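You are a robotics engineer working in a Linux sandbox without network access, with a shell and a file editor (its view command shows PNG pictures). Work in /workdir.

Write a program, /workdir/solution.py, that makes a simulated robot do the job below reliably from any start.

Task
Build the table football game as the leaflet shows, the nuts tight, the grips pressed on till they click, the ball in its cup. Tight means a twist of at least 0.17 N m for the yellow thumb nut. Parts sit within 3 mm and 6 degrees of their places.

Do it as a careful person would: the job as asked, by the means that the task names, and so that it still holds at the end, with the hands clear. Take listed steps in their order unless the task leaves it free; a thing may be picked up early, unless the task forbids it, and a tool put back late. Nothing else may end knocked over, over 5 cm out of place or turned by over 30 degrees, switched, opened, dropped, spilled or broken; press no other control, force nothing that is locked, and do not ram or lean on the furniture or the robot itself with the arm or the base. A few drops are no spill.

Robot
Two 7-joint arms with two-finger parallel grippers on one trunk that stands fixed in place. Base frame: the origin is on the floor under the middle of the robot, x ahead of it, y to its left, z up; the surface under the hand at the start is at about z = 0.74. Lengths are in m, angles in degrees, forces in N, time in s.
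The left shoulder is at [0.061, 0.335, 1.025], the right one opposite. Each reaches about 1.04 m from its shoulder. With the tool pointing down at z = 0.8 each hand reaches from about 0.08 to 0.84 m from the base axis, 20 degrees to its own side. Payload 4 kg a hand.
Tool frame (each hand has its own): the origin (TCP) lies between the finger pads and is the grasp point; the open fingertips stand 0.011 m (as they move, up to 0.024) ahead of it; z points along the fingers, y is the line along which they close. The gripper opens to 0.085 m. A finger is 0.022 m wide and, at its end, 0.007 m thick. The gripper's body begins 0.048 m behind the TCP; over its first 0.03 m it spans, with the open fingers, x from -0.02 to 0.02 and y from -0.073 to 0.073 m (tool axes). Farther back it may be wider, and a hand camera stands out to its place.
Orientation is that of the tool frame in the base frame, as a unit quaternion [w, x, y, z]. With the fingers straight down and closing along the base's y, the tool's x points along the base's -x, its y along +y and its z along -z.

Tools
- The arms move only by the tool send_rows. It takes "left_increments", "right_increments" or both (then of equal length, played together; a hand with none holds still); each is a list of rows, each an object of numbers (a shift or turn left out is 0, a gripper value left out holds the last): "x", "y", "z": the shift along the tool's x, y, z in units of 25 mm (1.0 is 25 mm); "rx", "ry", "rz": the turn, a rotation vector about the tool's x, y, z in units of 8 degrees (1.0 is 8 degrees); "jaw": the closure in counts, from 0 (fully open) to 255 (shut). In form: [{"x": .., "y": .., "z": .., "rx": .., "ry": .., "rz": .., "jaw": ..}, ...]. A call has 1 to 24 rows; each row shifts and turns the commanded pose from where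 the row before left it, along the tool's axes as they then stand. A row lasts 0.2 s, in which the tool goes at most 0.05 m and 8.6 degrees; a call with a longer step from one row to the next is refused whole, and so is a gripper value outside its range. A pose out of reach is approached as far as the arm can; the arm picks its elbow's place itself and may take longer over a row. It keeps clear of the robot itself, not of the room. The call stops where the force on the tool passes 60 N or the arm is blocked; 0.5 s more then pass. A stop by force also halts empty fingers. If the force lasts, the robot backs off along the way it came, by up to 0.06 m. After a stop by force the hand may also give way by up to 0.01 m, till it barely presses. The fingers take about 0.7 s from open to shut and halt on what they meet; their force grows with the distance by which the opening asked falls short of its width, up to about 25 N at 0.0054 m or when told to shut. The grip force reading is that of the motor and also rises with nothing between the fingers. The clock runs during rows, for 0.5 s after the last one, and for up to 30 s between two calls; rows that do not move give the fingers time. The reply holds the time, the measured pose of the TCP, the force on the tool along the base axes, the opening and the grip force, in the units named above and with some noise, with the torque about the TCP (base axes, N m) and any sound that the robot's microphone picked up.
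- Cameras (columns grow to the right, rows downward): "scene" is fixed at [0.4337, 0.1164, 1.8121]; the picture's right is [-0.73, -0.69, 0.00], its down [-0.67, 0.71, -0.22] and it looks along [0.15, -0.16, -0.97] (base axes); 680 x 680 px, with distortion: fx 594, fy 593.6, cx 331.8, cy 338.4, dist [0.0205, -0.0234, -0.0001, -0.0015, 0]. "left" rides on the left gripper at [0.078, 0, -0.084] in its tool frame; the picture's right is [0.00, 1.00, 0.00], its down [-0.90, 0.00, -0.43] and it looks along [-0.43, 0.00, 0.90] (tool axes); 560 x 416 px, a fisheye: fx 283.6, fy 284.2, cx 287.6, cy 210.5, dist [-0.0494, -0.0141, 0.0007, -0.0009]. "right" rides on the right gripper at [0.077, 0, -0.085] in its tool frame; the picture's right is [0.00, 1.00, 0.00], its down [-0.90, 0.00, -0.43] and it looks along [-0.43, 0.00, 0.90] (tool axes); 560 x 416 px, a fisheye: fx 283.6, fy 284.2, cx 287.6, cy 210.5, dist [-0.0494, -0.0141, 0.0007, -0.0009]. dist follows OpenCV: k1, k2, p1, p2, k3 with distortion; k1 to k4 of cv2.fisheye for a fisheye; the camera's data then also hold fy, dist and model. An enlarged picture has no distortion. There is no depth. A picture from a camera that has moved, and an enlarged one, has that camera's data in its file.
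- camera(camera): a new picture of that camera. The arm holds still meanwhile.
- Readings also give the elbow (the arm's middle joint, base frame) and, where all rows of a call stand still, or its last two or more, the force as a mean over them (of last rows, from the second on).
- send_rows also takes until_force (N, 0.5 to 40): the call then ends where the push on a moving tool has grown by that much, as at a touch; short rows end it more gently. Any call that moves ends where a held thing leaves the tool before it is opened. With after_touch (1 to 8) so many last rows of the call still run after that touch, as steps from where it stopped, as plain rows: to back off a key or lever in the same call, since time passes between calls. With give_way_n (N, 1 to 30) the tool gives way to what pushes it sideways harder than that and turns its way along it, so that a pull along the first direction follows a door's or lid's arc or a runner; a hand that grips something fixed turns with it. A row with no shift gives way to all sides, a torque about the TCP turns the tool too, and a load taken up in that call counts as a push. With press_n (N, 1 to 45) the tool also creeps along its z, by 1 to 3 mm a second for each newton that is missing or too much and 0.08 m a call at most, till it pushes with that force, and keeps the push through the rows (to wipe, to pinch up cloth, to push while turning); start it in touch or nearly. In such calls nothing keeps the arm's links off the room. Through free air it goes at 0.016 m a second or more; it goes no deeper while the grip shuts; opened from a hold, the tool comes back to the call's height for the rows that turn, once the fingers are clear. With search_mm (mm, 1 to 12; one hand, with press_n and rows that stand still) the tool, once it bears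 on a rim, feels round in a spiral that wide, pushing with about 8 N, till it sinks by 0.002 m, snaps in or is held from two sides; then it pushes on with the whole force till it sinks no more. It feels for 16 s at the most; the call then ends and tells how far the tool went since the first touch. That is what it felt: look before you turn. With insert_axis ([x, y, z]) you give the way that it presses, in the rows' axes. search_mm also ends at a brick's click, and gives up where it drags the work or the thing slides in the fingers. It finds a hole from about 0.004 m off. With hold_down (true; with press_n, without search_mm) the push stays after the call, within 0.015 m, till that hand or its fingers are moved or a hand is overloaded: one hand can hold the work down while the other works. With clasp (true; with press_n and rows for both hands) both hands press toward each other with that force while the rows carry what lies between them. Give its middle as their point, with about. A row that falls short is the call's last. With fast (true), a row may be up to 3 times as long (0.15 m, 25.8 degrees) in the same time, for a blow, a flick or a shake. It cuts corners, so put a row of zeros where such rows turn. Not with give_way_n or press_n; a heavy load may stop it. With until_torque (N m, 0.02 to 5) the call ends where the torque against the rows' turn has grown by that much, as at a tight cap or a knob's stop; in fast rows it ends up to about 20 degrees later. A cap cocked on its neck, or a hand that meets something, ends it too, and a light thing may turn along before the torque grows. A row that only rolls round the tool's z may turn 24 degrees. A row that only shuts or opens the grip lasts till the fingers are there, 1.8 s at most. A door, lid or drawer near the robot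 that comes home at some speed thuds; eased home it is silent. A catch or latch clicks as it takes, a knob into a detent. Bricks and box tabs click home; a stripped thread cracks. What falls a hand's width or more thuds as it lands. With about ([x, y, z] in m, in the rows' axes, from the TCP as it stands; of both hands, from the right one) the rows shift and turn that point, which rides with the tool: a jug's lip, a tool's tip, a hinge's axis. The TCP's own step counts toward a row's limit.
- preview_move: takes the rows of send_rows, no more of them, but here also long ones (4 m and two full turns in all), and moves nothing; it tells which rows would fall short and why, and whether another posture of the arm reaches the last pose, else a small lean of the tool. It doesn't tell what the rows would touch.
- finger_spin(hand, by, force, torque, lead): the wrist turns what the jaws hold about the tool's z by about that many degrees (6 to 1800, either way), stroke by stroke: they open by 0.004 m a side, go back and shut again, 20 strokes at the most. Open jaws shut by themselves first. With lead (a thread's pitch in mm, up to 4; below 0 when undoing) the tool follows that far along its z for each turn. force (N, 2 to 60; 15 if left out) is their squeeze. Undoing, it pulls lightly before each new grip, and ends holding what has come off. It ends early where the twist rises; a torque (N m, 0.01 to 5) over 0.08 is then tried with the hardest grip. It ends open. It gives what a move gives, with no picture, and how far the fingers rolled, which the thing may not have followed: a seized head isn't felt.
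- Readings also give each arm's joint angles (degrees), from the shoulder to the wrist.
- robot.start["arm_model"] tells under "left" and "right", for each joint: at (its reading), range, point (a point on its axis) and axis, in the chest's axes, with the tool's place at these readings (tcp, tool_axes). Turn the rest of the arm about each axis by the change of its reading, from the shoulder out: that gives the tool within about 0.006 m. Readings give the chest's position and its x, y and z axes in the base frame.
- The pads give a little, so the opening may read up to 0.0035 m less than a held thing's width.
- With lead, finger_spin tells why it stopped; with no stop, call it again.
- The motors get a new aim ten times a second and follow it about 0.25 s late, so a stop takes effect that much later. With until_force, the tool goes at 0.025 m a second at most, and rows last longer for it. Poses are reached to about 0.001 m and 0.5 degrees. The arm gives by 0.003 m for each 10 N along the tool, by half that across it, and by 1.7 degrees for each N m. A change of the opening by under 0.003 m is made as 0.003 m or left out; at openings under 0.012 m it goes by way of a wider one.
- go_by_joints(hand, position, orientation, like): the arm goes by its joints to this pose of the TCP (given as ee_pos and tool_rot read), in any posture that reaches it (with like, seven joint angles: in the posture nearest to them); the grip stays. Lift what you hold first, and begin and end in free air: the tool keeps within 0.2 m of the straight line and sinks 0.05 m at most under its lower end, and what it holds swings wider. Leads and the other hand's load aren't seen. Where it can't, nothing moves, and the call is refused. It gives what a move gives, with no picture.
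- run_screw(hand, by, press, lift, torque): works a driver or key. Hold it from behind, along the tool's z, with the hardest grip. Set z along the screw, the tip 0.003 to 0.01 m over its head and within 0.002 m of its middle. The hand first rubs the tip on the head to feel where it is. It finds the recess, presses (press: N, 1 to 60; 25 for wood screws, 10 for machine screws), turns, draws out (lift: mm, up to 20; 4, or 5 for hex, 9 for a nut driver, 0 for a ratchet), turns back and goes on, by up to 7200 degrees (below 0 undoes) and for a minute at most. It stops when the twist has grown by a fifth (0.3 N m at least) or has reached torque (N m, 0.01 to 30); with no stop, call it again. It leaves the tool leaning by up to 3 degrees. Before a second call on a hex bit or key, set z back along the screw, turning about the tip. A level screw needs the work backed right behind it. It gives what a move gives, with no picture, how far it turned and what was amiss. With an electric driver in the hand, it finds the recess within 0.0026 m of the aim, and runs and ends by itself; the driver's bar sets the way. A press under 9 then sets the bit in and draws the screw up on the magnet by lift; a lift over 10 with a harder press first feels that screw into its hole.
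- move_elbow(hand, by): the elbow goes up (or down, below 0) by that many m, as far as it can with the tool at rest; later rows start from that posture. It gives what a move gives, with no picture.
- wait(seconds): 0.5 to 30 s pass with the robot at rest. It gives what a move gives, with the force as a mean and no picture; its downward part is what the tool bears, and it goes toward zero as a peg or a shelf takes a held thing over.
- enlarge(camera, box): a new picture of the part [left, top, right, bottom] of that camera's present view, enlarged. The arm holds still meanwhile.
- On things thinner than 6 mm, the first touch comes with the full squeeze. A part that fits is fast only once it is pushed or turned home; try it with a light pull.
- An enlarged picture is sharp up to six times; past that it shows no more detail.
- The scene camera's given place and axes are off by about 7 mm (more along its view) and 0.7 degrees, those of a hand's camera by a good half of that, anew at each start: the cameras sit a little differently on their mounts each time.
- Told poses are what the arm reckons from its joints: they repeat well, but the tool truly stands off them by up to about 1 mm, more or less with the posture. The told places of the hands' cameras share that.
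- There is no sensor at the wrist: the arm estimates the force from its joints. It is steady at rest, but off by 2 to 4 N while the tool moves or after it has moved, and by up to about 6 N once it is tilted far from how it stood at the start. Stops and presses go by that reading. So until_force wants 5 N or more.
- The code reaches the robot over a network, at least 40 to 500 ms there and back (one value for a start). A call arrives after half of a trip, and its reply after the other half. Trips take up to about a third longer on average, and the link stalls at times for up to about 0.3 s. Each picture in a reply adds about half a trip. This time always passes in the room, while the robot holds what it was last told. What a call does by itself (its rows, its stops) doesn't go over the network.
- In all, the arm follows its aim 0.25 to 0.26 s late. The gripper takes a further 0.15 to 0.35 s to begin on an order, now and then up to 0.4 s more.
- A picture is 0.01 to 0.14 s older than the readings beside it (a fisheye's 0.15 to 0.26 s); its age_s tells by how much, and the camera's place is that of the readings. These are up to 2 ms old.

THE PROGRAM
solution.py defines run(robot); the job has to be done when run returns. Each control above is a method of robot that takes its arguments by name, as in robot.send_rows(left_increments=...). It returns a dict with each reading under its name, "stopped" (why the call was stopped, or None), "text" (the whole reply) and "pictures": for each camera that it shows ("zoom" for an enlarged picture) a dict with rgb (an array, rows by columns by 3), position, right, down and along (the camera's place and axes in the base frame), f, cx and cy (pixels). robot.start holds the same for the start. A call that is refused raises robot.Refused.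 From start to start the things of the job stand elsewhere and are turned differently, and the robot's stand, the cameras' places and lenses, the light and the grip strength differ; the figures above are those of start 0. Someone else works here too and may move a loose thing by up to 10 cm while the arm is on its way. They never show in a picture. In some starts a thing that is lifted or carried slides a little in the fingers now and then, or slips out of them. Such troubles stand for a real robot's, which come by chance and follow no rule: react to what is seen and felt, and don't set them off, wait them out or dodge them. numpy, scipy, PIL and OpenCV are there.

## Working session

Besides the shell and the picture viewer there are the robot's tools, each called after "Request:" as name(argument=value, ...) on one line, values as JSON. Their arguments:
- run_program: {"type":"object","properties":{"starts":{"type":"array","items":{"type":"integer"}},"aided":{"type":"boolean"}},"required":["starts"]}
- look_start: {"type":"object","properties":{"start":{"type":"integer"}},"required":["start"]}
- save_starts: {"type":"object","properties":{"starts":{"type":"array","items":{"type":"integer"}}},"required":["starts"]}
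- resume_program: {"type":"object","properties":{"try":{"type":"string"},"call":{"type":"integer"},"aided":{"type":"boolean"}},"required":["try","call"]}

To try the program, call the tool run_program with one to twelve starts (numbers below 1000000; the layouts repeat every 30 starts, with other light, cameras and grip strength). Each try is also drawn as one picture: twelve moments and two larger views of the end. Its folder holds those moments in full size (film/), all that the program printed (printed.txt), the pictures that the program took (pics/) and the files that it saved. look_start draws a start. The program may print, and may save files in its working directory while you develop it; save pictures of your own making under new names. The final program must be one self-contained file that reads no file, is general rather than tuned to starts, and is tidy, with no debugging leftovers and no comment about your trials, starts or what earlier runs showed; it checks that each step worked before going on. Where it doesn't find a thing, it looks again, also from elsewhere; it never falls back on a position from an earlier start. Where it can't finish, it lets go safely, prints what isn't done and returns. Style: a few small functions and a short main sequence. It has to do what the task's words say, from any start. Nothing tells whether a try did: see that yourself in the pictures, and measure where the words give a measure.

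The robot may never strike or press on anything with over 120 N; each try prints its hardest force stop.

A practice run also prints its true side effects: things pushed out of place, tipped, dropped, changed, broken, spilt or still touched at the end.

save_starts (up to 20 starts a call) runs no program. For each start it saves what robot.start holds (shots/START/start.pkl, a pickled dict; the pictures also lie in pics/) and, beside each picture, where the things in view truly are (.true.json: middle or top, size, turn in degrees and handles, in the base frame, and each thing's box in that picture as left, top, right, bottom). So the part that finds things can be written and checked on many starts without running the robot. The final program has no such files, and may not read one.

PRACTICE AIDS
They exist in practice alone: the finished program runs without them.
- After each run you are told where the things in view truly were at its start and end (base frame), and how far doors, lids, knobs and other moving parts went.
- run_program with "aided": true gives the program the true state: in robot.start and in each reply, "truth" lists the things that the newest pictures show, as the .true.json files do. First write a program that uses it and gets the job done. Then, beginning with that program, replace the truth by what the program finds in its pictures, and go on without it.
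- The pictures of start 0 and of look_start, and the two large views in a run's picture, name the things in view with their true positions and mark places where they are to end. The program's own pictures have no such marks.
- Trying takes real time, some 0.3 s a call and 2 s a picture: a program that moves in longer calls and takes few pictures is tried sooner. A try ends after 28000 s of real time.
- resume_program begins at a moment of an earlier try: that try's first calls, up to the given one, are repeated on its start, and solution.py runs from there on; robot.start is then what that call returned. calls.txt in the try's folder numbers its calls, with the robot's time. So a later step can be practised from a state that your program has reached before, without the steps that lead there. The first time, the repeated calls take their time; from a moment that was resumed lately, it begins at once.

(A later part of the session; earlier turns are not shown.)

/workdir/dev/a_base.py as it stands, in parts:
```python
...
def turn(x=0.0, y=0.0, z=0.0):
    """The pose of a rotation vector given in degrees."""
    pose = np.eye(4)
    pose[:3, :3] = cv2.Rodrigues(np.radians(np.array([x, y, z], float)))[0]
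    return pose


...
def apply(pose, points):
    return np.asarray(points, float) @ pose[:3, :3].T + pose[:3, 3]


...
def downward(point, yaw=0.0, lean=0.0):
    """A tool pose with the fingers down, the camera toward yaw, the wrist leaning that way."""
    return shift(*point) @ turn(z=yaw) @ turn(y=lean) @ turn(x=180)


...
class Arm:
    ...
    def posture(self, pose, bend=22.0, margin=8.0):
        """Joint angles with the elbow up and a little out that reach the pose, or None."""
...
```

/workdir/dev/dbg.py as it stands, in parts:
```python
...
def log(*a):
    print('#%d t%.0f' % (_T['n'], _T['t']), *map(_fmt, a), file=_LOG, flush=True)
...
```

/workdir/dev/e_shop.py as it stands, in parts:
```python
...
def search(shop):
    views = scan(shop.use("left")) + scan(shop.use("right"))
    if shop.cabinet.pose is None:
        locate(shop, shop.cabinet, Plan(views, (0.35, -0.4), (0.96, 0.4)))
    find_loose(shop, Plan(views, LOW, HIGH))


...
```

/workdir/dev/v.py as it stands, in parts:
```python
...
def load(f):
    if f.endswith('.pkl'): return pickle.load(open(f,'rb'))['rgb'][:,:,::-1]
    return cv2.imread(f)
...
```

```bash
cd /workdir/dev; cat f_steps.py dbg.py x4.py
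```

```text
# ---------------------------------------------------------------- making room

def work_place(shop):
    """Where both hands reach all of the cabinet from straight above."""
    edge = LOW[0] + CELL * shop.top[:, cells([0.5, -0.07])[1]].argmax()
    yaw = heading(shop.cabinet.pose)
    return shift(max(0.53, edge + 0.1), -0.07, TABLE) @ turn(z=yaw + wrap(90 - yaw, 180))


def drag_path(start, end):
    """Poses of the cabinet on its way; it turns only once it has left its neighbours."""
    spin = wrap(heading(end) - heading(start))
    return [shift(*start[:3, 3] * (1 - part) + end[:3, 3] * part) @ turn(z=heading(start) + spin * max(0, part - 0.15) / 0.85)
            for part in np.linspace(0, 1, 14)]


def reserved(shop):
    """The cells that the cabinet, its rods and the fingers round it will need."""
    end = work_place(shop)
    solids = [solid for pose in drag_path(shop.cabinet.pose, end) for solid in placed(shop.cabinet.shape, pose)]
    solids += placed([box("hidden", (-125, 125), (-200, 200), (0, 1)), box("hidden", (-190, 190), (-110, 110), (0, 1))], end)
    return grown((footprint(solids, LOW, SIZE) > 0).astype(np.uint8), 0.016)


def clear_way(shop):
    keep_out = reserved(shop)
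    for part in sorted(shop.parts, key=lambda part: -max(corners[:, 2].max() for _, corners in part.shape)):
        if part.rest < 0.05 and part.pose is not None and (keep_out * footprint(part.solids(), LOW, SIZE)).any():
            relocate(shop, part, keep_out)


def sight_cabinet(shop, views, search=0.003):
    pose, share, _ = fit(views, shop.cabinet.shape, shop.cabinet.pose, [5, 5, 0.3, 0.02, 0.02, 2], shop.solids(shop.cabinet), search)
    log("cabinet", share, pose, (inv(shop.cabinet.pose) @ pose)[:3, 3] * 1000)
    shop.cabinet.pose = pose if share > 0.3 else None
    if shop.cabinet.pose is None:
        raise Trouble("the cabinet isn't where it was")


def drag(shop):
    """Pull the cabinet to the work place by the wall that leads the way."""
    cabinet = shop.cabinet
    path = drag_path(cabinet.pose, work_place(shop))
    way = path[-1][:3, 3] - path[0][:3, 3]
    pinches = [((x, y, 52), 0, 12, 14) for x in (-65, 65) for y in (-86, 86)]
    pinches += [((x, y, 52), 90, 12, 14) for x in (-146, 146) for y in (-52, 52)]
    options = []
    for arm in shop.arms.values():
        room = Room(shop, arm, cabinet)
        for grasp in (Grasp(cabinet, pinch, yaw, 0) for pinch in pinches for yaw in (0, 180)):
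            levers = [(pose @ grasp.tool)[:2, 3] - pose[:2, 3] for pose in path]
            astray = np.mean([np.linalg.norm(lever / np.linalg.norm(lever) - way[:2] / np.linalg.norm(way)) for lever in levers])
            options.append((sum(room.cost(pose @ grasp.tool, 30) for pose in path[::6]) / 3 + 3 * astray, arm, grasp))
    cost, arm, grasp = min(options, key=lambda option: option[0])
    log("drag", cost, arm.side, grasp.tool, path[0], path[-1])
    if cost == np.inf:
        raise Trouble("the cabinet is out of reach")
    shop.use(arm.side).jaws(28)
    travel(arm, cabinet.pose @ grasp.tool @ shift(z=-0.09))
    sight_cabinet(shop, [look(arm)])
    tool, cabinet.pose = cabinet.pose @ grasp.tool, None
    check(arm, arm.move(tool, until_force=8), "no way down to the cabinet's wall")
    arm.jaws(0)
    check(arm, 0.008 < arm.opening < 0.014, "the fingers missed the cabinet's wall")
    arm.move(*[pose @ grasp.tool for pose in path], step=0.008, until_force=30)
    arm.jaws(28)
    arm.move(arm.aim @ shift(z=-0.06))
    travel(arm, downward([0.52, -0.07, 0.97]))
    if not locate(shop, cabinet, Plan([look(arm)], (0.3, -0.4), (0.9, 0.4))):
        raise Trouble("the cabinet isn't found")


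def make_room(shop):
    """Bring the cabinet to the work place and fit the cameras to it there."""
    for _ in range(3):
        distance, angle = gap(shop.cabinet.pose, work_place(shop))
        if distance < 0.012 and angle < 5:
            break
        clear_way(shop)
        drag(shop)
    for side in ("left", "right"):
        calibrate(shop, shop.use(side), [], shop.cabinet.pose[:3, 3] + 0.17 * UP)


# ---------------------------------------------------------------- mounting

ENTRY = {"goal": 52, "rod": 11, "rail": 24, "bar": 12, "ball": 12}


def free_seats(shop, part):
    taken = [other.seat for other in shop.parts if other.seat is not None and other.kind == part.kind]
    return [seat for seat in part.seats if not any(np.allclose(seat, other) for other in taken)]


def twists(part):
    """The turns that leave a part as good in its seat, each with a cost."""
    if part.kind == "grip":
        return [(turn(x=roll), abs(roll) / 60) for roll in (0, -22.5, 22.5)]
    leans = (0, -15, 15) if part.kind == "ball" else (0,)
    return [(turn(x=lean) @ turn(z=yaw), abs(lean) / 15) for lean in leans for yaw in range(0, 360, part.period)]


def ways(shop, part, arm, pose):
    """The easiest grasp that takes the part from this pose to its seat: (cost, grasp, pose in the cabinet)."""
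    here, there = Room(shop, arm, part), Room(shop, arm, *shop.parts)
    seat, options = free_seats(shop, part)[0], [(np.inf, None, None)]
    takes = [(here.cost(pose @ grasp.tool, grasp.opening) + grasp.effort, grasp) for grasp in grasps(part)]
    for cost, grasp in sorted(takes, key=lambda take: take[0])[:1 if part.period == 30 else None]:
        for twist, effort in twists(part) if cost < np.inf else []:
            tool = shop.cabinet.pose @ seat @ twist @ mm(x=45 * (part.kind == "grip")) @ grasp.tool
            inward = shop.cabinet.pose[:2, 3] - tool[:2, 3]
            effort += 0.3 * (1 - tool[:2, 0] @ inward / (np.linalg.norm(inward) + 0.03))
            options.append((cost + effort + there.cost(tool, grasp.width + 4), grasp, seat @ twist))
    return min(options, key=lambda option: option[0])


def bring(shop, part):
    """Take the part; gives the arm and the pose in the cabinet that it is bound for."""
    arm = shop.use(part.side)
    if ways(shop, part, arm, part.pose)[0] == np.inf:
        relocate(shop, part, reserved(shop), lambda spot: ways(shop, part, arm, spot)[0] < np.inf)
    cost, grasp, place = ways(shop, part, arm, part.pose)
    log("way", part.name, cost, grasp and grasp.tool, place)
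    if grasp is None:
        raise Trouble(f"the {part.name} can't be brought to its seat")
    pick(shop, arm, part, grasp)
    return arm, place


def aim_at(shop, arm, place, height):
    """Look at the cabinet from above and from over a place in it, then at the load."""
    hover = shift(z=height) @ shop.cabinet.pose @ place @ inv(arm.held)
    middle = downward([*shop.cabinet.pose[:2, 3], TRAVEL], heading(hover)) @ shift(x=-0.06)
    views = []
    for pose in [middle] * (arm.posture(middle, 10, 4) is not None) + [hover]:
        travel(arm, pose, TRAVEL if not views else TABLE)
        views.append(look(arm))
        views[-1].blind += [("hidden", corners) for _, corners in placed(arm.load.shape, arm.pose @ arm.held)]
    sight_cabinet(shop, views)
    inspect_hold(arm)


def lower(shop, arm, place, entry, proud=0.0):
    """Set the load down into a place, or so far proud of it; feels for the way in where it bears too soon."""
    for _ in range(2):
        aim_at(shop, arm, place, entry + 0.025)
        tool = shop.cabinet.pose @ place @ inv(arm.held)
        above = shift(z=entry + 0.004) @ tool
        check(arm, arm.move(above, until_force=6), f"no way down with the {arm.load.name}")
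        arm.trim(above)
        arm.move(shift(z=proud - entry - 0.008) @ arm.aim, step=0.002, until_force=6)
        show(arm, "down")
        log("short by", 1000 * (arm.pose[:3, 3] - tool[:3, 3]))
        if arm.pose[2, 3] - tool[2, 3] > proud + 0.0025:
            arm.send([{}] * 4, press_n=10, search_mm=3)
            arm.aim = arm.pose
            show(arm, "search")
            log("short by", 1000 * (arm.pose[:3, 3] - tool[:3, 3]))
        if arm.pose[2, 3] - tool[2, 3] < proud + 0.0025:
            return
        arm.move(shift(z=entry + 0.01) @ arm.aim)
    raise Trouble(f"the {arm.load.name} doesn't go in")


def leave(shop, arm, place):
    """Let go of the load and see that it sits in its place."""
    part = arm.load
    release(arm, 1000 * arm.opening + (4 if part.kind == "ball" else 9))
    part.pose = shop.cabinet.pose @ place
    view, around = look(arm, framing(arm, part.solids())), shop.solids(part)
    pose, share, _ = fit([view], part.shape, part.pose, [3, 3, 1, 1, 1, 2], around, 0.004)
    log("seated", part.name, share, view.agreement(part.solids(), around), view.agreement(placed(part.shape, pose), around), likeness([view], part.solids(), around), (inv(part.pose) @ pose)[:3, 3] * 1000, rotvec(inv(part.pose) @ pose))
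    part.seat = free_seats(shop, part)[0]


def mount(shop, part):
    arm, place = bring(shop, part)
    lower(shop, arm, place, ENTRY[part.kind] / 1000)
    leave(shop, arm, place)


def screw_nut(shop, part):
    arm, place = bring(shop, part)
    lower(shop, arm, place, 0.012, 0.006)
    rolled = 0
    for _ in range(5):
        arm.take(shop.robot.finger_spin(hand=arm.side, by=1800, lead=1.0, torque=SNUG))
        arm.aim, rolled = arm.pose, rolled + arm.reply.get("fingers rolled", 0)
        show(arm, "spin")
        if arm.reply["stopped"]:
            break
    log("rolled", rolled)
    leave(shop, arm, place)


def back_rod(shop, rod):
    """Set the left hand's shut fingers behind the rod's plain end; gives the poses on its way back."""
    arm = shop.arms["left"]
    room, home = Room(shop, arm, rod), shop.cabinet.pose @ rod.seat
    stops = [Grasp(rod, ((-123, 0, 0), 0, 0, 10), yaw, 0, roll).tool for yaw in (0, 180) for roll in (-25, 25)]
    stop = min((stop for stop in stops if (home @ stop)[1, 2] < 0), key=lambda stop: room.cost(home @ mm(x=-20) @ stop, 0))
    behind = home @ mm(x=-20) @ stop
    arm.jaws(0)
    travel(arm, shift(z=0.05) @ behind)
    check(arm, arm.move(behind, home @ stop, until_force=8), f"no way to the end of the {rod.name}")
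    arm.trim(home @ stop)
    show(arm, "rod backed")
    return behind, shift(z=0.05) @ behind


def squeeze(arm, left, axis):
    """Push both hands toward each other, a little at a time, until the grip clicks."""
    aims, clicked = (arm.aim, left.aim), False
    for hand, way in [(arm, -0.003), (left, 0.003)] * 8:
        hand.push(way * axis)
        log("squeeze", hand.side, hand.pose, hand.force)
        clicked = hand.heard("snap", "click")
        if clicked or hand.reply["stopped"] or abs(hand.force @ axis) > 32:
            break
    for part in (0.3, 0.5, 1):
        for hand, aim in zip((arm, left), aims):
            hand.push(part * (aim[:3, 3] - hand.aim[:3, 3]))
    return clicked


def press_grip(shop, part):
    arm, place = bring(shop, part)
    rod = min((rod for rod in shop.parts if rod.kind == "rod"), key=lambda rod: abs(rod.seat[0, 3] - place[0, 3]))
    for _ in range(3):
        aim_at(shop, arm, place @ mm(x=45), 0.04)
        clear, near, home = (shop.cabinet.pose @ place @ mm(x=out) @ inv(arm.held) for out in (45, 27, 0))
        check(arm, arm.move(clear, near, until_force=8), f"no way to the tip of the {rod.name}")
        arm.trim(near)
        away, axis = back_rod(shop, rod), (shop.cabinet.pose @ place)[:3, 0]
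        look(arm, framing(arm, placed(part.shape, arm.pose @ arm.held), 50))
        arm.move(shift(*-0.026 * axis) @ arm.aim, step=0.002, until_force=7)
        show(arm, "slid on")
        log("out by", (inv(shop.cabinet.pose @ place) @ arm.pose @ arm.held)[:3, 3] * 1000)
        clicked = gap(arm.pose, home)[0] < 0.008 and squeeze(arm, shop.arms["left"], axis)
        if clicked:
            arm.trim(home)
        else:
            arm.move(near, clear, step=0.01)
        shop.arms["left"].move(*away)
        if clicked:
            return leave(shop, arm, place)
        park(shop.arms["left"])
        arm.move(shift(z=0.07) @ arm.aim)
    raise Trouble(f"the {part.name} doesn't click")


# ---------------------------------------------------------------- the job

def let_go(shop):
    """Leave both hands empty and clear."""
    for arm in shop.arms.values():
        if arm.load is None:
            arm.jaws(1000 * arm.opening + 10)
        arm.move(shift(z=max(0, TRAVEL - arm.aim[2, 3])) @ arm.aim)
    for arm in shop.arms.values():
        part = arm.load
        if part is not None:
            arm.jaws(0)
        if part is not None and arm.opening > 0.002:
            room = Room(shop, shop.use(arm.side))
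            places = spots(shop, part, arm.pose @ arm.held, arm, reserved(shop))
            set_down(shop, arm, min(places, key=lambda spot: room.cost(spot @ inv(arm.held), 1000 * arm.opening + 14)))
        arm.load = None


def persist(shop, job, *parts):
    """Do a job; after a mishap, look for what is lost and begin it again."""
    for _ in range(6):
        try:
            if any(part.pose is None for part in [shop.cabinet, *(parts or shop.parts)]):
                search(shop)
            if any(part.pose is None for part in [shop.cabinet, *parts]):
                raise Trouble("it isn't found")
            return job(shop, *parts)
        except Trouble as trouble:
            log("TROUBLE", trouble)
            strict(trouble)
            let_go(shop)
    raise Trouble("it went wrong again and again")


import pickle, time, os
_LOG = open('log.txt', 'w')
_T = {'robot': None, 'n': 0, 't': 0}
def _fmt(v):
    if isinstance(v, np.ndarray) and v.shape == (4, 4):
        s = np.linalg.norm(slant(v))
        return '[%.1f %.1f %.1f y%.1f%s]' % (*(v[:3, 3] * 1000), heading(v), ' s%.1f' % s if s > 0.05 else '')
    if isinstance(v, (float, np.floating)): return '%.4g' % v
    if isinstance(v, np.ndarray): return str(np.round(v, 2))
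    if isinstance(v, tuple): return '(' + ','.join(map(_fmt, v)) + ')'
    return str(v)
def log(*a):
    print('#%d t%.0f' % (_T['n'], _T['t']), *map(_fmt, a), file=_LOG, flush=True)
def show(a, tag=''):
    r = a.reply
    extra = [l[:400] for l in r['text'].split('\n') if not l.startswith(('left_', 'right_', 'time_s', 'chest', 'left joints', 'right joints', 'stopped'))]
    log(tag, a.side[0], a.pose, 'off', ((a.pose[:3, 3] - a.aim[:3, 3]) * 1000).round(1), 'F', a.force, 'T', r[a.side + '_torque'], 'o', a.opening, r[a.side + '_grasp_force'], 'J', a.joints.round().astype(int), r['stopped'] and r['stopped'][:200], *extra)
class Spy:
    def __init__(self, robot, first=0):
        self.r = robot; self.start = robot.start; self.Refused = robot.Refused; _T['n'] = first
        if not first: _T['start'] = dict(robot.start, pictures={k: dict(v, rgb=None) for k, v in robot.start['pictures'].items()})
    def __getattr__(self, name):
        f = getattr(self.r, name)
        def call(**k):
            _T['n'] += 1
            r = f(**k)
            _T['t'] = r.get('time_s', _T['t'])
            if name == 'finger_spin' and not _T.get('keys'): _T['keys'] = 1; log('KEYS', [k for k in r if not k.startswith(('left', 'right'))])
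            if 'truth' in r: _T['truth'] = r['truth']
            t = r.get('text', '')
            if r.get('stopped') and 'as was asked' not in r['stopped'] and 'torque asked' not in r['stopped'] and 'it sank' not in r['stopped']: log('STOPPED', r['stopped'][:250])
            for l in t.split('\n'):
                if l.lower().startswith(('sound', 'heard', 'microphone')): log('SOUND', l[:150])
            return r
        return call
_look = look
def look(arm, box=WIDE):
    v = _look(arm, box)
    os.makedirs('v', exist_ok=True)
    q = View.__new__(View); q.__dict__ = dict(v.__dict__); q.rgb = (np.clip(v.rgb / 1.6, 0, 1) * 255).astype('u1')
    pickle.dump(dict(q.__dict__, tool=arm.pose, side=arm.side), open('v/%d.pkl' % _T['n'], 'wb'))
    return v
def save(shop, name):
    d = dict(start=_T['start'], n=_T['n'], top=shop.top, backdrop=shop.backdrop.astype('f2'), extra={k: v for k, v in shop.__dict__.items() if k not in ('robot', 'arms', 'parts', 'cabinet', 'rack', 'top', 'backdrop')},
             parts=[(p.pose, p.seat, {k: v for k, v in p.__dict__.items() if k in ('aimed',)}) for p in [shop.cabinet, shop.rack] + shop.parts],
             arms={s: {k: v for k, v in a.__dict__.items() if k not in ('robot', 'reply', 'load', 'lens')} for s, a in shop.arms.items()})
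    pickle.dump(d, open('state_%s.pkl' % name, 'wb')); log('STATE', name)
def restore(robot, path):
    d = pickle.load(open('/workdir/runs/' + path, 'rb'))
    spy = Spy(robot, d['n']); spy.start = _T['start'] = d['start']
    shop = Shop(spy)
    shop.top, shop.backdrop = d['top'], d['backdrop'].astype('f4'); shop.__dict__.update(d['extra'])
    for p, (pose, seat, more) in zip([shop.cabinet, shop.rack] + shop.parts, d['parts']): p.pose, p.seat = pose, seat; p.__dict__.update(more)
    for s, a in shop.arms.items(): a.__dict__.update(d['arms'][s])
    return shop
_fit = fit
def fit(views, solids, guess, freedom, around=(), search=0.006, mount_freedom=None):
    out = _fit(views, solids, guess, freedom, around, search, mount_freedom)
    if len(views) <= 2:
        v = views[-1]; im = np.clip(v.rgb * 190, 0, 255).astype('u1')[:, :, ::-1].copy()
        P, n, c = v.outline(placed(solids, out[0]), around)
        if len(P):
            m, f = v.edges(P, n, c, 3)
            for u, mm_, ff in zip(v.project(P), m, f):
                cv2.circle(im, tuple(np.round(u * 8).astype(int)), 5, (255, 255, 0) if ff and abs(mm_) < 1.5 else (255, 0, 255), -1, shift=3)
        os.makedirs('f', exist_ok=True); k = 0
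        while os.path.exists('f/%d_%d.jpg' % (_T['n'], k)): k += 1
        cv2.imwrite('f/%d_%d.jpg' % (_T['n'], k), im, [1, 92])
    return out
np.set_printoptions(suppress=True, precision=2, linewidth=200)
def strict(t):
    _T['troubles'] = _T.get('troubles', 0) + ('other way' not in str(t))
    if _T['troubles'] > MAXT: raise SystemExit(0)
MAXT = 6
def true_hold(arm):
    tr = _T.get('truth')
    if not tr: return ''
    tr = tr['things'] if isinstance(tr, dict) else tr
    p = arm.pose @ arm.held
    pts = np.vstack([c for _, c in placed(arm.load.shape, p)]); mid = (pts.min(0) + pts.max(0)) / 2
    c = [t for t in tr if arm.load.kind in t['name'] and 'centre' in t]
    if not c: return 'no truth'
    t = min(c, key=lambda t: np.linalg.norm(np.array(t['centre']) - mid))
    return 'TRUE %s %s' % (_fmt(1000 * (np.array(t['centre']) - mid) @ arm.pose[:3, :3]), {k: v for k, v in t.items() if k not in ('name', 'centre', 'box', 'size', 'handles', 'foot_top_z')})
SNUG=0.3;MAXT=4
def run(robot):
    shop=Shop(Spy(robot))
    survey(shop)
    save(shop,'survey')
    persist(shop,make_room)
    save(shop,'room')
    for i,p in enumerate(shop.parts):
        persist(shop,{'nut':screw_nut,'grip':press_grip}.get(p.kind,mount),p)
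        save(shop,str(i))
    for a in shop.arms.values(): park(a)
    log('DONE')
```

```bash
cd /workdir/runs; for s in 36 46 48; do echo "=== $s"; grep -n -E "TROUBLE|SHORT|STOPPED|SOUND|STATE" 020_start$s/log.txt | cut -c1-260 | tail -14; done; cat ../dev/w.py; cat ../dev/st.py
```

```text
=== 36
19:#45 t92 STATE survey
48:#130 t287 SHORT r [759.0 -243.7 929.1 y-32.8 s0.4] off [0. 0. 0.] F [1.1 0.1 0.8] T [-0.04, 0.16, -0.05] o 0.0323 0 J [  6  72 -24   4  24 104 -41] None
64:#130 t287 TROUBLE the right hand fell short
66:#137 t298 SHORT r [759.5 -242.2 929.7 y-32.8 s0.5] off [0. 0. 0.] F [1.6 1.8 1. ] T [-0.31, 0.29, -0.06] o 0.0323 0.1 J [  7  73 -24   1  24 106 -40] None
81:#137 t298 TROUBLE the right hand fell short
83:#144 t308 SHORT r [759.7 -241.2 929.6 y-32.8 s0.5] off [0. 0. 0.] F [0.2 0.1 1.1] T [-0.03, 0.06, -0.02] o 0.0323 0 J [  7  73 -24   1  24 106 -40] None
99:#144 t308 TROUBLE the right hand fell short
101:#151 t318 SHORT r [760.6 -241.0 929.5 y-33.1 s0.6] off [0. 0. 0.] F [ 0.5 -0.2  1. ] T [-0.02, 0.09, -0.06] o 0.0323 0 J [  7  73 -24   1  23 105 -41] None
116:#151 t318 TROUBLE the right hand fell short
118:#158 t329 SHORT r [760.6 -241.0 929.5 y-33.1 s0.6] off [0. 0. 0.] F [ 0.4 -0.1  1. ] T [-0.05, 0.07, -0.05] o 0.0323 0 J [  7  73 -24   1  23 105 -41] None
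133:#158 t329 TROUBLE the right hand fell short
=== 46
19:#45 t99 STATE survey
50:#137 t318 SHORT r [758.4 -215.6 918.4 y0.0 s0.4] off [0. 0. 0.] F [ 0.1  0.4 -1.3] T [-0.01, -0.05, -0.08] o 0.0183 28.6 J [  9  74 -21   2  21 104 -10] None
66:#137 t318 TROUBLE the right hand fell short
73:#180 t425 STATE room
83:#206 t472 STATE 0
87:#213 t489 TROUBLE the blue goal isn't where it was
104:#240 t559 TROUBLE the blue goal isn't where it was
121:#267 t633 TROUBLE the blue goal isn't where it was
135:#291 t676 TROUBLE it isn't found
=== 48
19:#45 t91 STATE survey
46:#143 t324 STATE room
51:#157 t350 SHORT r [845.4 -235.7 919.5 y0.9 s15.4] off [0. 0. 0.] F [ 0.3 -0.1 -0.3] T [-0.02, -0.15, -0.01] o 0.0607 32.1 J [  7  75 -15   1  17  89  -7] None
66:#157 t350 TROUBLE the right hand fell short
80:#190 t406 STATE 0
85:#201 t428 STOPPED stopped in row 21 (right hand): the held thing left the tool; the commanded pose is now the measured one
86:#201 t428 SOUND heard: thud
87:#201 t428 SHORT r [533.9 -133.7 930.4 y87.1 s0.2] off [0. 0. 0.] F [-0.1  0.9 -0.8] T [-0.07, -0.14, 0.2] o 0.046 1.5 J [  5  37 -30  82  19  66  49] stopped in row 21 (right hand): the held thing left the tool; the commanded pose is now the measured one he
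102:#201 t428 TROUBLE stopped in row 21 (right hand): the held thing left the tool; the commanded pose is now the measured one
116:#223 t462 TROUBLE it isn't found
130:#247 t521 TROUBLE it isn't found
144:#271 t583 TROUBLE it isn't found
# w.py RUN cols size N... : montage of saved views (N) or fit overlays (N_k)
import sys,pickle,cv2,numpy as np
run=sys.argv[1];cols=int(sys.argv[2]);S=int(sys.argv[3]);ims=[]
for n in sys.argv[4:]:
    r=run
    if '/' in n: r,n=n.split('/')
    im=cv2.imread(f'/workdir/runs/{r}/f/{n}.jpg') if '_' in n else np.clip((pickle.load(open(f'/workdir/runs/{r}/v/{n}.pkl','rb'))['rgb'][:,:,::-1]/255*1.3)**0.8*255,0,255).astype('u1')
    im=cv2.resize(im,(S,S),interpolation=cv2.INTER_AREA);cv2.putText(im,n,(4,16),0,0.5,(255,0,255),1);ims.append(im)
while len(ims)%cols: ims.append(ims[0]*0)
cv2.imwrite('/workdir/dev/v.png',np.vstack([np.hstack(ims[i:i+cols]) for i in range(0,len(ims),cols)]))
import sys,glob,re,collections,numpy as np
D=collections.defaultdict(list)
kinds='goal rod rail nut grip bar ball cabinet rack'.split()
for pat in sys.argv[1].split(','):
  for f in sorted(glob.glob('/workdir/runs/%s_*/log.txt'%pat)):
    last=None
    for l in open(f):
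        w=l.split()
        if len(w)<4 or w[0][0]!='#': continue
        k=next((k for k in w[2:7] if k in kinds),None)
        if w[2]=='way' : last=k
        nums=[float(x) for x in re.findall(r'(?<![\w#.])-?\d+\.?\d*(?:e-?\d+)?',' '.join(w[3:]).split('TRUE')[0])]
        if w[2] in('locate','inspect'): D[w[2],k,'q'].append(nums[0])
        if w[2]=='hold': [D['hold',k,n].append(v) for n,v in zip(('before','after','like','dx','dy','dz','rx','ry'),nums) if n not in('rx','dy')]
        if w[2]=='seated': [D['seated',k,n].append(v) for n,v in zip(('share','nominal','fit','like','dx','dy','dz'),nums) if n in ('fit','like','dx','dz')]
        if w[2]=='short': D['short',last,'z'].append(nums[2])
        if w[2]=='cabinet': D['cabinet','','share'].append(nums[0]);D['cabinet','','move'].append(np.hypot(*nums[-3:-1]))
        if w[2]=='out': D['out','','x'].append(nums[0])
for k in sorted(D,key=str):
    if len(sys.argv)>2 and k[0] not in sys.argv[2:]: continue
    v=np.array(D[k]);print(*k,len(v),' '.join('%.2f'%x for x in np.percentile(v,[0,5,25,50,75,95,100])))
```

```bash
cd /workdir/runs; grep -n -B2 -A14 "SHORT" 020_start36/log.txt | cut -c1-330 | head -50; ls 020_start36
```

```text
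46-#124 t273 set down l [719.0 560.5 766.1 y1.7 s0.2] off [0. 0. 0.] F [0.7 0.6 2.5] T [-0.12, -0.04, 0.32] o 0.014 41.7 J [-22  71 -12  36  12  74  13] stopped in row 2 (left hand): the force on the tool changed by as much as was asked; the commanded pose now lies on the row's line, as far along as the tool got
47-#127 t280 relocate blue grip 0.01557 [4.0 0.0 18.2 y0.0] [572.0 -398.0 749.2 y-33.1]
48:#130 t287 SHORT r [759.0 -243.7 929.1 y-32.8 s0.4] off [0. 0. 0.] F [1.1 0.1 0.8] T [-0.04, 0.16, -0.05] o 0.0323 0 J [  6  72 -24   4  24 104 -41] None
49-#130 t287 [380.0 -550.0 1020.0 y0.0] [764.1 -239.6 930.0 y-33.1] [764.1 -239.6 857.4 y-33.1] 
50-left_joint angles: [-47.2, 13.8, -16.2, 95.9, 4.2, 71.5, 29.7]
51-left_elbow: [0.1231, 0.4059, 1.4341]
52-right_ee_pos: [0.759, -0.2437, 0.9291]
53-right_tool_rot: [0.002, 0.959, -0.282, 0.003]
54-right_force: [1.1, 0.1, 0.8]
55-right_mean force: [1.12, 0.02, 0.85]
56-right_torque: [-0.04, 0.16, -0.05]
57-right_opening: 0.0323
58-right_grasp_force: 0.0
59-right_joint angles: [6.5, 72.1, -23.7, 3.6, 23.6, 104.4, -40.7]
60-right_elbow: [0.4581, -0.2901, 1.1569]
61-right joints allow a turn about the tool's z of: [130.0, -210.0]
62-chest position: [0.0001, 0.0, 1.025]
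--
64-#130 t287 TROUBLE the right hand fell short
65-#134 t293 relocate blue grip 0.01557 [4.0 0.0 18.2 y0.0] [572.0 -398.0 749.2 y-33.1]
66:#137 t298 SHORT r [759.5 -242.2 929.7 y-32.8 s0.5] off [0. 0. 0.] F [1.6 1.8 1. ] T [-0.31, 0.29, -0.06] o 0.0323 0.1 J [  7  73 -24   1  24 106 -40] None
67-#137 t298 [759.0 -243.7 930.0 y-32.8 s0.4] [764.1 -239.6 930.0 y-33.1] [764.1 -239.6 857.4 y-33.1] left_joint angles: [-47.2, 13.8, -16.2, 95.9, 4.1, 71.5, 29.7]
68-left_elbow: [0.1231, 0.4059, 1.4341]
69-right_ee_pos: [0.7595, -0.2422, 0.9297]
70-right_tool_rot: [0.002, 0.959, -0.282, 0.004]
71-right_force: [1.6, 1.8, 1.0]
72-right_mean force: [1.73, 1.83, 1.05]
73-right_torque: [-0.31, 0.29, -0.06]
74-right_opening: 0.0323
75-right_grasp_force: 0.1
76-right_joint angles: [7.1, 73.0, -23.5, 1.2, 23.7, 105.6, -40.3]
77-right_elbow: [0.4589, -0.2858, 1.1511]
78-right joints allow a turn about the tool's z of: [130.0, -210.0]
79-chest position: [0.0001, 0.0, 1.025]
80-chest axes: [[1.0, 0.0, 0.0], [0.0, 1.0, 0.0], [0.0, 0.0, 1.0]]
81-#137 t298 TROUBLE the right hand fell short
82-#141 t303 relocate blue grip 0.01557 [4.0 0.0 18.2 y0.0] [572.0 -398.0 749.2 y-33.1]
83:#144 t308 SHORT r [759.7 -241.2 929.6 y-32.8 s0.5] off [0. 0. 0.] F [0.2 0.1 1.1] T [-0.03, 0.06, -0.02] o 0.0323 0 J [  7  73 -24   1  24 106 -40] None
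84-#144 t308 [759.5 -242.2 930.0 y-32.8 s0.5] [764.1 -239.6 930.0 y-33.1] [764.1 -239.6 857.4 y-33.1] 1
85-left_joint angles: [-47.2, 13.8, -16.2, 95.8, 4.2, 71.5, 29.7]
86-left_elbow: [0.1231, 0.4059, 1.4341]
87-right_ee_pos: [0.7597, -0.2412, 0.9296]
88-right_tool_rot: [-0.003, 0.959, -0.282, 0.003]
89-right_force: [0.2, 0.1, 1.1]
90-right_mean force: [0.15, 0.07, 1.09]
91-right_torque: [-0.03, 0.06, -0.02]
92-right_opening: 0.0323
93-right_grasp_force: 0.0
94-right_joint angles: [6.9, 73.0, -23.7, 1.2, 23.5, 105.5, -40.3]
95-right_elbow: [0.4591, -0.287, 1.15]
calls.txt
f
film
film.png
log.txt
pics
printed.txt
solution.py
state_survey.pkl
v
```

View /workdir/runs/020_start48/film.png

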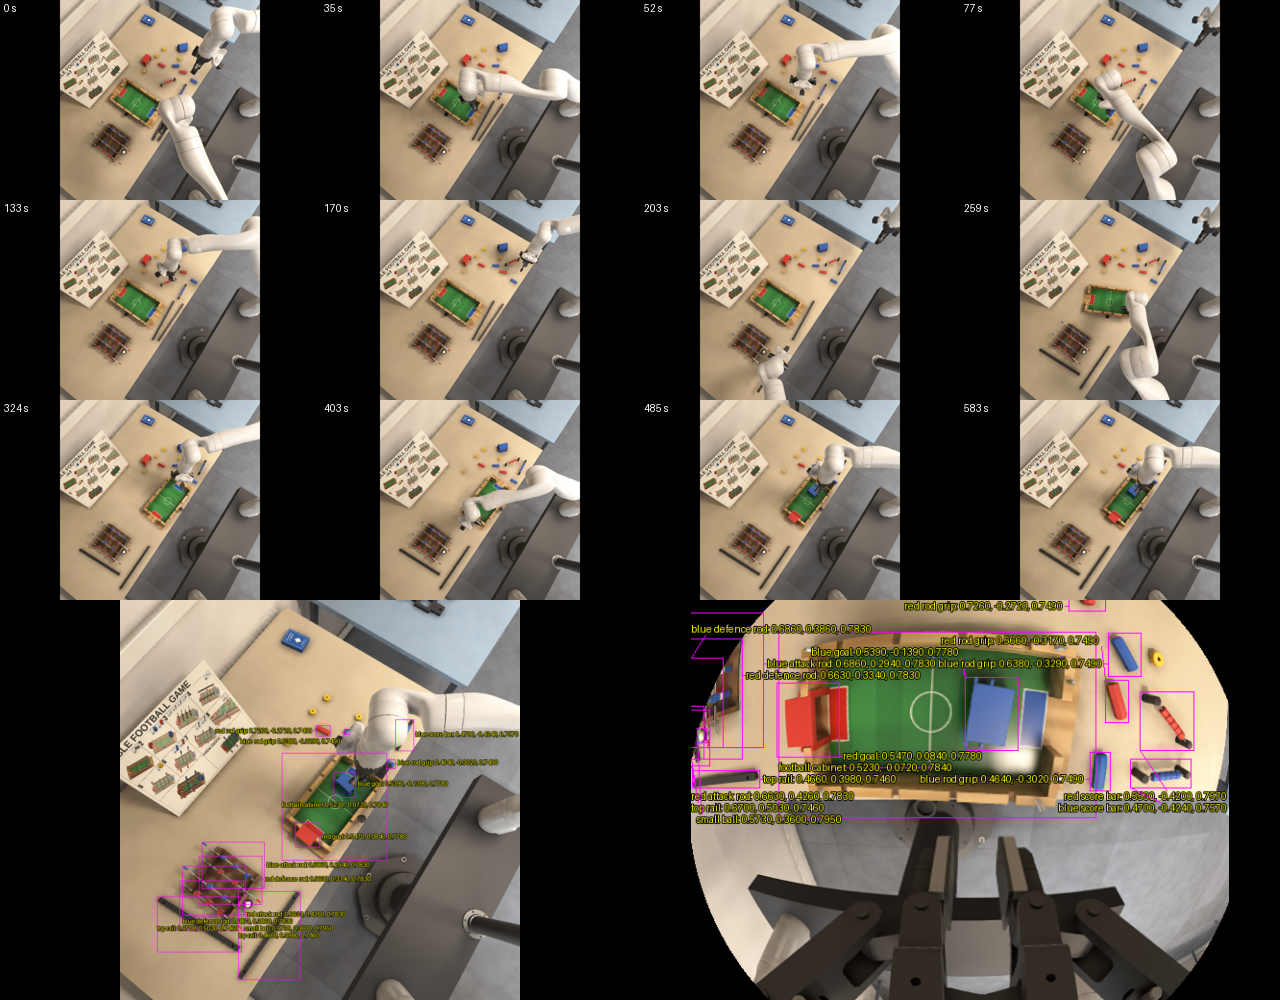

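```bash
cd /workdir/runs; cut -c1-230 020_start48/log.txt | grep '^#' | sed -n 1,75p
```

```text
#12 t26 locate cabinet 0.3401 [709.9 60.2 740.0 y-179.7]
#22 t50 calibrate right 0.8803 [706.1 58.6 740.0 y-179.7 s0.1] [-3.8 -1.1 6.8 y0.0 s0.4]
#45 t91 calibrate left 0.8366 [707.3 58.9 740.0 y-179.8 s0.2] [-0.2 0.5 -0.2 y0.2 s0.6]
#45 t91 locate rack 0.526 [676.3 360.3 740.0 y-0.1]
#45 t91 locate red score bar 0.611 [611.1 -185.1 740.0 y59.1]
#45 t91 locate blue score bar 0.6219 [491.1 -186.2 740.0 y96.5]
#45 t91 locate red goal 0.671 [836.6 -234.8 740.0 y0.3]
#45 t91 locate blue goal 0.8081 [671.6 -472.9 740.0 y137.6]
#45 t91 locate top rail 0.436 [439.1 34.4 740.0 y89.8]
#45 t91 locate top rail 0.4114 [488.9 51.8 740.0 y95.2]
#45 t91 locate red grip 0.7749 [726.0 -272.2 749.3 y-174.7]
#45 t91 locate red grip 0.7158 [566.7 -317.6 749.3 y-155.7]
#45 t91 locate blue grip 0.8501 [638.4 -329.1 749.2 y36.9]
#45 t91 locate blue grip 0.7894 [464.5 -302.1 749.3 y3.2]
#45 t91 locate thumb nut 0.746 [801.7 -312.4 740.0 y25.5]
#45 t91 locate thumb nut 0.7381 [790.3 -390.1 740.0 y26.2]
#45 t91 locate thumb nut 0.7149 [806.7 -158.2 740.0 y26.4]
#45 t91 locate thumb nut 0.6805 [648.0 -393.1 740.0 y25.8]
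#45 t91 STATE survey
#48 t127 relocate red score bar 0.01653 [0.0 0.0 44.3 y0.0] [554.0 -420.0 740.0 y59.1]
#51 t133 inspect red score bar 0.659 [610.6 -185.3 740.0 y59.4] (0.000547,0.2795)
#56 t141 grasp red score bar 0.014 14
#58 t142 hold red score bar 0.4755 0.9364 0.6861 [0.3  0.71 0.15] [-0.02 -0.18  0.09] TRUE [ 0.08  0.22 -0.19] {'yaw': -31.0, 'tilt': 0}
#60 t149 set down r [553.6 -419.3 784.5 y59.2 s0.2] off [0. 0. 0.] F [1.3 0.5 0.1] T [-0.1, 0.16, 0.23] o 0.014 33.3 J [-28  48 -28  93  29  46  46] stopped in row 2 (right hand): the force on the tool changed by as much as was as
#62 t152 relocate blue score bar 0.1465 [0.0 0.0 44.3 y0.0] [470.0 -424.0 740.0 y96.5]
#65 t156 inspect blue score bar 0.672 [490.5 -186.1 740.0 y96.6] (0.0006003,0.08811)
#70 t165 grasp blue score bar 0.014 14
#72 t166 hold blue score bar 0.8346 0.9442 0.74 [-0.31  0.3   0.01] [-0.01 -0.04 -0.06] TRUE [ 0.01  0.7  -0.3 ] {'yaw': 7.0, 'tilt': 0}
#74 t173 set down r [469.6 -423.6 784.6 y96.6] off [0. 0. 0.] F [2.  1.5 0. ] T [-0.14, 0.04, -0.06] o 0.014 32.9 J [-36  43 -35 110  38  39  75] stopped in row 2 (right hand): the force on the tool changed by as much as was asked
#77 t180 relocate top rail 0.04211 [-60.0 -0.0 26.3 y180.0] [468.0 398.0 740.0 y89.8]
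#80 t187 inspect top rail 0.3618 [439.0 33.4 740.0 y89.9] (0.001014,0.1237)
#82 t189 inspect top rail 0.434 [438.9 33.2 740.0 y89.9] (0.001178,0.1133)
#87 t198 grasp top rail 0.014 14
#89 t199 hold top rail 0.8381 0.992 0.6723 [0.21 0.34 0.43] [-0.01 -0.35 -0.01] TRUE [-0.76  1.44  0.1 ] {'yaw': 90.0, 'tilt': 0}
#91 t207 set down l [467.1 338.1 765.8 y-90.2 s0.3] off [0. 0. 0.] F [-1.  -0.4  1.8] T [-0.02, -0.23, -0.2] o 0.014 33.1 J [-25  45 -35 113  42  36  52] stopped in row 2 (left hand): the force on the tool changed by as much as wa
#93 t210 relocate top rail 0.8085 [60.0 0.0 26.3 y0.0] [670.0 504.0 740.0 y5.2]
#97 t218 inspect top rail 0.4269 [487.4 51.6 740.0 y95.7] (0.001458,0.4931)
#102 t227 grasp top rail 0.014 14
#104 t229 hold top rail 0.7761 0.9663 0.6566 [-0.61  0.15  0.38] [-0.   -0.95  0.06] TRUE [-0.15 -0.31 -0.1 ] {'yaw': -84.0, 'tilt': 0}
#106 t237 set down l [731.3 509.7 766.7 y5.3 s0.8] off [0. 0. 0.] F [-1.9  1.1  1. ] T [-0.07, -0.46, -0.34] o 0.014 33.2 J [-20  70 -17  39  16  72   4] stopped in row 2 (left hand): the force on the tool changed by as much as wa
#108 t240 drag 1.529 left [146.0 -52.0 62.3 y90.0] [707.3 58.9 740.0 y-179.8] [530.0 -70.0 740.0 y-90.0]
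#111 t246 cabinet 0.8208 [707.2 58.2 740.3 y180.0 s0.2] [0.12 0.73 0.29]
#120 t274 locate cabinet 0.4163 [538.4 -73.6 740.0 y-93.3]
#130 t298 calibrate left 0.7717 [538.2 -73.5 740.0 y-93.8] [0.2 0.9 -0.4 y0.6 s0.4]
#143 t324 calibrate right 0.7812 [537.3 -73.7 740.0 y-93.2] [-3.8 -1.4 6.7 y-0.1 s0.5]
#143 t324 STATE room
#143 t324 relocate red goal 0.5001 [10.3 0.0 48.4 y-0.0 s15.0] [716.0 -370.0 740.0 y0.3]
#148 t334 inspect red goal 0.4703 [837.3 -235.2 740.0 y0.9] (0.0008166,0.6115)
#153 t344 grasp red goal 0.0607 61
#155 t345 hold red goal 0.4936 0.9334 0.5566 [-1.79  0.65  1.34] [-0.01 -0.74 -0.05] TRUE [-1.3   0.3   0.15] {'yaw': 1.0, 'tilt': 0}
#157 t350 SHORT r [845.4 -235.7 919.5 y0.9 s15.4] off [0. 0. 0.] F [ 0.3 -0.1 -0.3] T [-0.02, -0.15, -0.01] o 0.0607 32.1 J [  7  75 -15   1  17  89  -7] None
#157 t350 [847.7 -235.0 930.0 y0.8 s15.0] [727.5 -369.3 930.0 y0.2 s15.7] [727.5 -369.3 851.4 y0.2 s15.7] oint angles: [-49.7, 13.9, -19.0, 96.4, 4.7, 70.5, 29.8]
#157 t350 TROUBLE the right hand fell short
#163 t361 set down r [726.9 -366.0 790.3 y0.9 s15.6] off [0. 0. 0.] F [1.5 1.4 0.9] T [-0.1, 0.29, -0.09] o 0.0607 32.4 J [-11  54 -15  74  17  38  -7] stopped in row 2 (right hand): the force on the tool changed by as much as was
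#165 t364 way red goal 2.558 [12.0 0.0 48.6 y0.0] [-157.5 0.0 12.0 y180.0]
#168 t368 inspect red goal 0.3581 [716.1 -367.3 740.0 y0.9] (0.0007237,0.06543)
#170 t370 inspect red goal 0.3625 [716.4 -367.2 740.0 y1.0] (0.0008507,0.06976)
#175 t379 grasp red goal 0.0612 61
#177 t380 hold red goal 0.5121 0.9181 0.5945 [0.38 0.61 1.46] [-0.07 -1.5   0.03] TRUE [-0.08 -0.07  0.1 ] {'yaw': 1.0, 'tilt': 0}
#181 t388 cabinet 0.7989 [537.3 -73.7 739.8 y-93.2] [ 0.04 -0.04 -0.2 ]
#182 t388 hold red goal 0.2582 0.9958 0.7785 [-0.82  0.33 -0.65] [-0.05 -0.19  0.04] TRUE [ 0.31  0.59 -1.76] {'yaw': 86.0, 'tilt': 1}
#186 t394 down r [545.2 96.1 853.1 y86.8 s1.6] off [0. 0. 0.] F [ 0.9  0.9 -0.2] T [0.08, -0.03, 0.01] o 0.0612 32.1 J [ 31  57 -26  54  22  71  35] stopped in row 6 (right hand): the force on the tool changed by as much as was as
#186 t394 short by [-0.7  -0.06 52.09]
#187 t403 search r [547.6 96.3 800.5 y86.7 s1.1] off [0. 0. 0.] F [-0.2  0.1  0.3] T [-0.07, -0.21, 0.14] o 0.0612 32.6 J [ 31  61 -24  56  22  66  34] stopped in row 4 (right hand): it sank and bears again, or is held from two si
#187 t403 short by [ 1.7   0.14 -0.51]
#190 t406 seated red goal 0.9608 0.4016 0.9798 0.8107 [-0.88 -1.63 -1.16] [-0.1   0.81 -0.26]
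#190 t406 STATE 0
#190 t406 way blue goal 2.075 [12.0 -0.0 48.6 y180.0] [157.5 0.0 12.0 y0.0]
#193 t413 inspect blue goal 0.5318 [671.2 -473.3 740.0 y137.6] (0.0004907,0.01515)
#198 t422 grasp blue goal 0.0607 61
#200 t423 hold blue goal 0.6971 0.9739 0.855 [-0.22  0.27  0.92] [-0.05 -0.14  0.03] TRUE [-3.59 -0.25 -0.06] {'yaw': 138.0, 'tilt': 0}
#201 t428 STOPPED stopped in row 21 (right hand): the held thing left the tool; the commanded pose is now the measured one
#201 t428 SOUND heard: thud
#201 t428 SHORT r [533.9 -133.7 930.4 y87.1 s0.2] off [0. 0. 0.] F [-0.1  0.9 -0.8] T [-0.07, -0.14, 0.2] o 0.046 1.5 J [  5  37 -30  82  19  66  49] stopped in row 21 (right hand): the held thing left the tool; the commanded pose
#201 t428 [661.5 -464.5 930.0 y-42.5 s0.2] [533.9 -133.6 930.0 y86.8] [533.9 -133.6 930.0 y86.8] 39, -0.1337, 0.9304]
```

```bash
cd /workdir/runs; grep -h -E "TROUBLE" 020_*/log.txt | cut -d' ' -f3- | cut -c1-90 | sort | uniq -c | sort -rn; python3 - <<'E'
import glob,re
for f in sorted(glob.glob('/workdir/runs/020_*/log.txt')):
    L=[l for l in open(f) if l.startswith('#')]
    for i,l in enumerate(L):
        if ' search ' in l[:25]:
            h=[x for x in L[:i] if ' hold ' in x[:22]][-2:]
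            g=lambda x: re.findall(r'\[[^\]]*\]',x)
            print(f[-17:-8],h[-1].split()[0],' '.join(h[-1].split()[3:5]),'yaw',re.search(r' y(-?[\d.]+)',l).group(1),g(h[0])[0],g(h[1])[0],g(h[1])[1],'first',g(L[i-1])[0],'then',g(L[i+1])[0])
E
```

```text
      9 TROUBLE it isn't found
      7 TROUBLE the right hand fell short
      7 TROUBLE the red grip lies the other way round
      4 TROUBLE the small ball can't be moved
      4 TROUBLE the blue goal isn't where it was
      3 TROUBLE the fingers missed the blue goal
      3 TROUBLE the blue grip lies the other way round
      2 TROUBLE the thumb nut isn't where it was
      2 TROUBLE no way down to the top rail
      1 TROUBLE the left hand fell short
      1 TROUBLE the fingers missed the thumb nut
      1 TROUBLE stopped in row 21 (right hand): the held thing left the tool; the commanded pose i
      1 TROUBLE no way to the top rail (fell short)
      1 TROUBLE no way down with the blue goal (stopped in row 1 (right hand): the force on the to
      1 TROUBLE no way down to the red goal
0_start33 #238 red goal yaw 90.0 [-0.02  0.3   0.95] [-0.08  0.57 -0.45] [ 0.01  0.4  -0.05] first [-0.76 -0.16 51.85] then [ 1.64 -1.16 -0.85]
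0_start33 #489 thumb nut yaw -29.8 [ 0.09  0.39 -0.53] [-0.31 -0.14 -3.67] [ 0.   -3.85 -0.  ] first [-0.2   0.43 10.58] then [-3.8   1.93  4.38]
0_start33 #764 red score yaw 0.3 [-0.01  0.63 -0.08] [-0.29 -0.47 -0.09] [ 0.01 -0.03 -0.03] first [ 0.27 -0.31 14.23] then [-0.03  2.19  0.43]
0_start38 #526 thumb nut yaw 0.5 [-0.16  0.01  0.2 ] [ 0.37 -0.01 -0.12] [ 0.   -1.48  0.  ] first [ 0.59 -0.25 11.95] then [-2.01  0.05  6.05]
0_start39 #262 blue goal yaw -90.5 [-0.02  0.52 -0.04] [-0.41 -0.14  0.1 ] [ 0.05  0.45 -0.05] first [ 0.94  0.12 50.87] then [-1.16  0.12 -1.03]
0_start39 #388 top rail yaw -90.2 [-2.13  0.45  1.37] [-1.36  0.03 -0.19] [-0.    0.36 -0.09] first [ 0.17  0.11 22.71] then [-2.83  1.41 -0.89]
0_start39 #410 top rail yaw -90.2 [-1.35  0.07  1.11] [-2.76  0.54  0.85] [-0.02  0.43  0.01] first [ 0.11 -0.53 22.73] then [ 0.51  3.37 -1.17]
0_start39 #508 thumb nut yaw -31.0 [-0.17  0.77  0.53] [ 0.33 -0.21 -1.07] [0.01 1.05 0.  ] first [-0.41  0.04 11.82] then [-2.41  1.34  5.32]
0_start41 #203 red goal yaw 90.0 [-0.17  0.68  1.31] [-0.24 -0.59  0.17] [-0.04  0.27  0.08] first [-0.46  0.62 50.55] then [-0.36 -0.28 -1.25]
0_start41 #354 top rail yaw -90.2 [-2.61 -0.44  1.55] [-0.08  0.23  0.01] [-0.01  0.5  -0.08] first [ 0.1  -0.7  23.12] then [-0.1   2.2  -0.88]
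0_start41 #472 thumb nut yaw 59.6 [-0.01 -0.05 -0.27] [ 0.59 -0.05 -0.67] [0.   0.38 0.  ] first [ 0.07  0.44 11.96] then [-0.73 -1.26  5.86]
0_start48 #182 red goal yaw 86.7 [0.38 0.61 1.46] [-0.82  0.33 -0.65] [-0.05 -0.19  0.04] first [-0.7  -0.06 52.09] then [ 1.7   0.14 -0.51]
0_start53 #163 red goal yaw 88.1 [-0.86 -0.04  1.  ] [-1.28  0.   -0.31] [ 0.01  0.36 -0.02] first [ 0.14  0.08 50.31] then [ -0.96 -10.22  -1.29]
0_start53 #296 blue goal yaw -91.0 [-0.77  0.72  0.75] [ 0.37 -0.74 -0.18] [-0.01  0.26  0.04] first [ 0.19 -0.29 51.31] then [-0.61 -0.29 -1.29]
0_start53 #445 top rail yaw 89.2 [ 0.11 -0.51  0.63] [-1.11  0.16 -0.07] [-0.01  1.72  0.07] first [ 0.4   1.14 23.8 ] then [ 0.7  -1.16 -0.8 ]
0_start53 #489 thumb nut yaw -0.8 [ 0.07  0.36 -0.44] [-0.2   0.13 -0.03] [-0.01 -1.1   0.  ] first [ 0.13  0.7  12.23] then [-3.17 -0.9   6.23]
0_start53 #531 thumb nut yaw -30.0 [-1.54  0.48 -0.16] [ 0.23  0.02 -0.28] [-0.   0.2  0. ] first [-0.35 -0.06 11.6 ] then [-0.85  0.34  5.7 ]
0_start53 #828 blue score yaw -0.6 [-0.06  0.45  0.21] [-1.4  -0.06  0.61] [ 0.   -0.42 -0.02] first [-0.36  0.52 13.  ] then [-1.26 -0.28 -0.9 ]
0_start56 #209 red goal yaw -91.1 [-0.17  0.62  0.87] [1.13 0.62 1.16] [ 0.01 -3.45 -0.02] first [-0.27  0.17 50.07] then [ 1.43 -9.23 -1.43]
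```

```bash
cd /workdir/dev; cat > t0.py <<'E'
import pickle,time
exec(open('a_base.py').read())
class R: pass
for s in (0,7):
  r=R(); r.start=pickle.load(open('/workdir/shots/%d/start.pkl'%s,'rb'))
  np.set_printoptions(suppress=True,precision=4,linewidth=200)
  for side in('left','right'):
    a=Arm(r,side)
    chain=np.eye(4);P=[];A=[]
    for point,axis,angle in zip(a.points,a.axes,-a.zero):
        P.append(apply(chain,point));A.append(chain[:3,:3]@axis)
        link=turn(*axis*angle);link[:3,3]=point-link[:3,:3]@point;chain=chain@link
    if s==0: print(side,np.c_[P,A,a.limits]);print(chain@a.home)
    else: print(side,P[1],P[5],A[0],(chain@a.home)[:3,3])
t=time.time()
for i in range(50): a.posture(downward([0.6,-0.2,0.8],i*5))
print((time.time()-t)/50)
E
python3 t0.py
```

```text
Traceback (most recent call last):
  File "/workdir/dev/t0.py", line 8, in <module>
    a=Arm(r,side)
  File "<string>", line 78, in __init__
NameError: name 'camera_pose' is not defined
```

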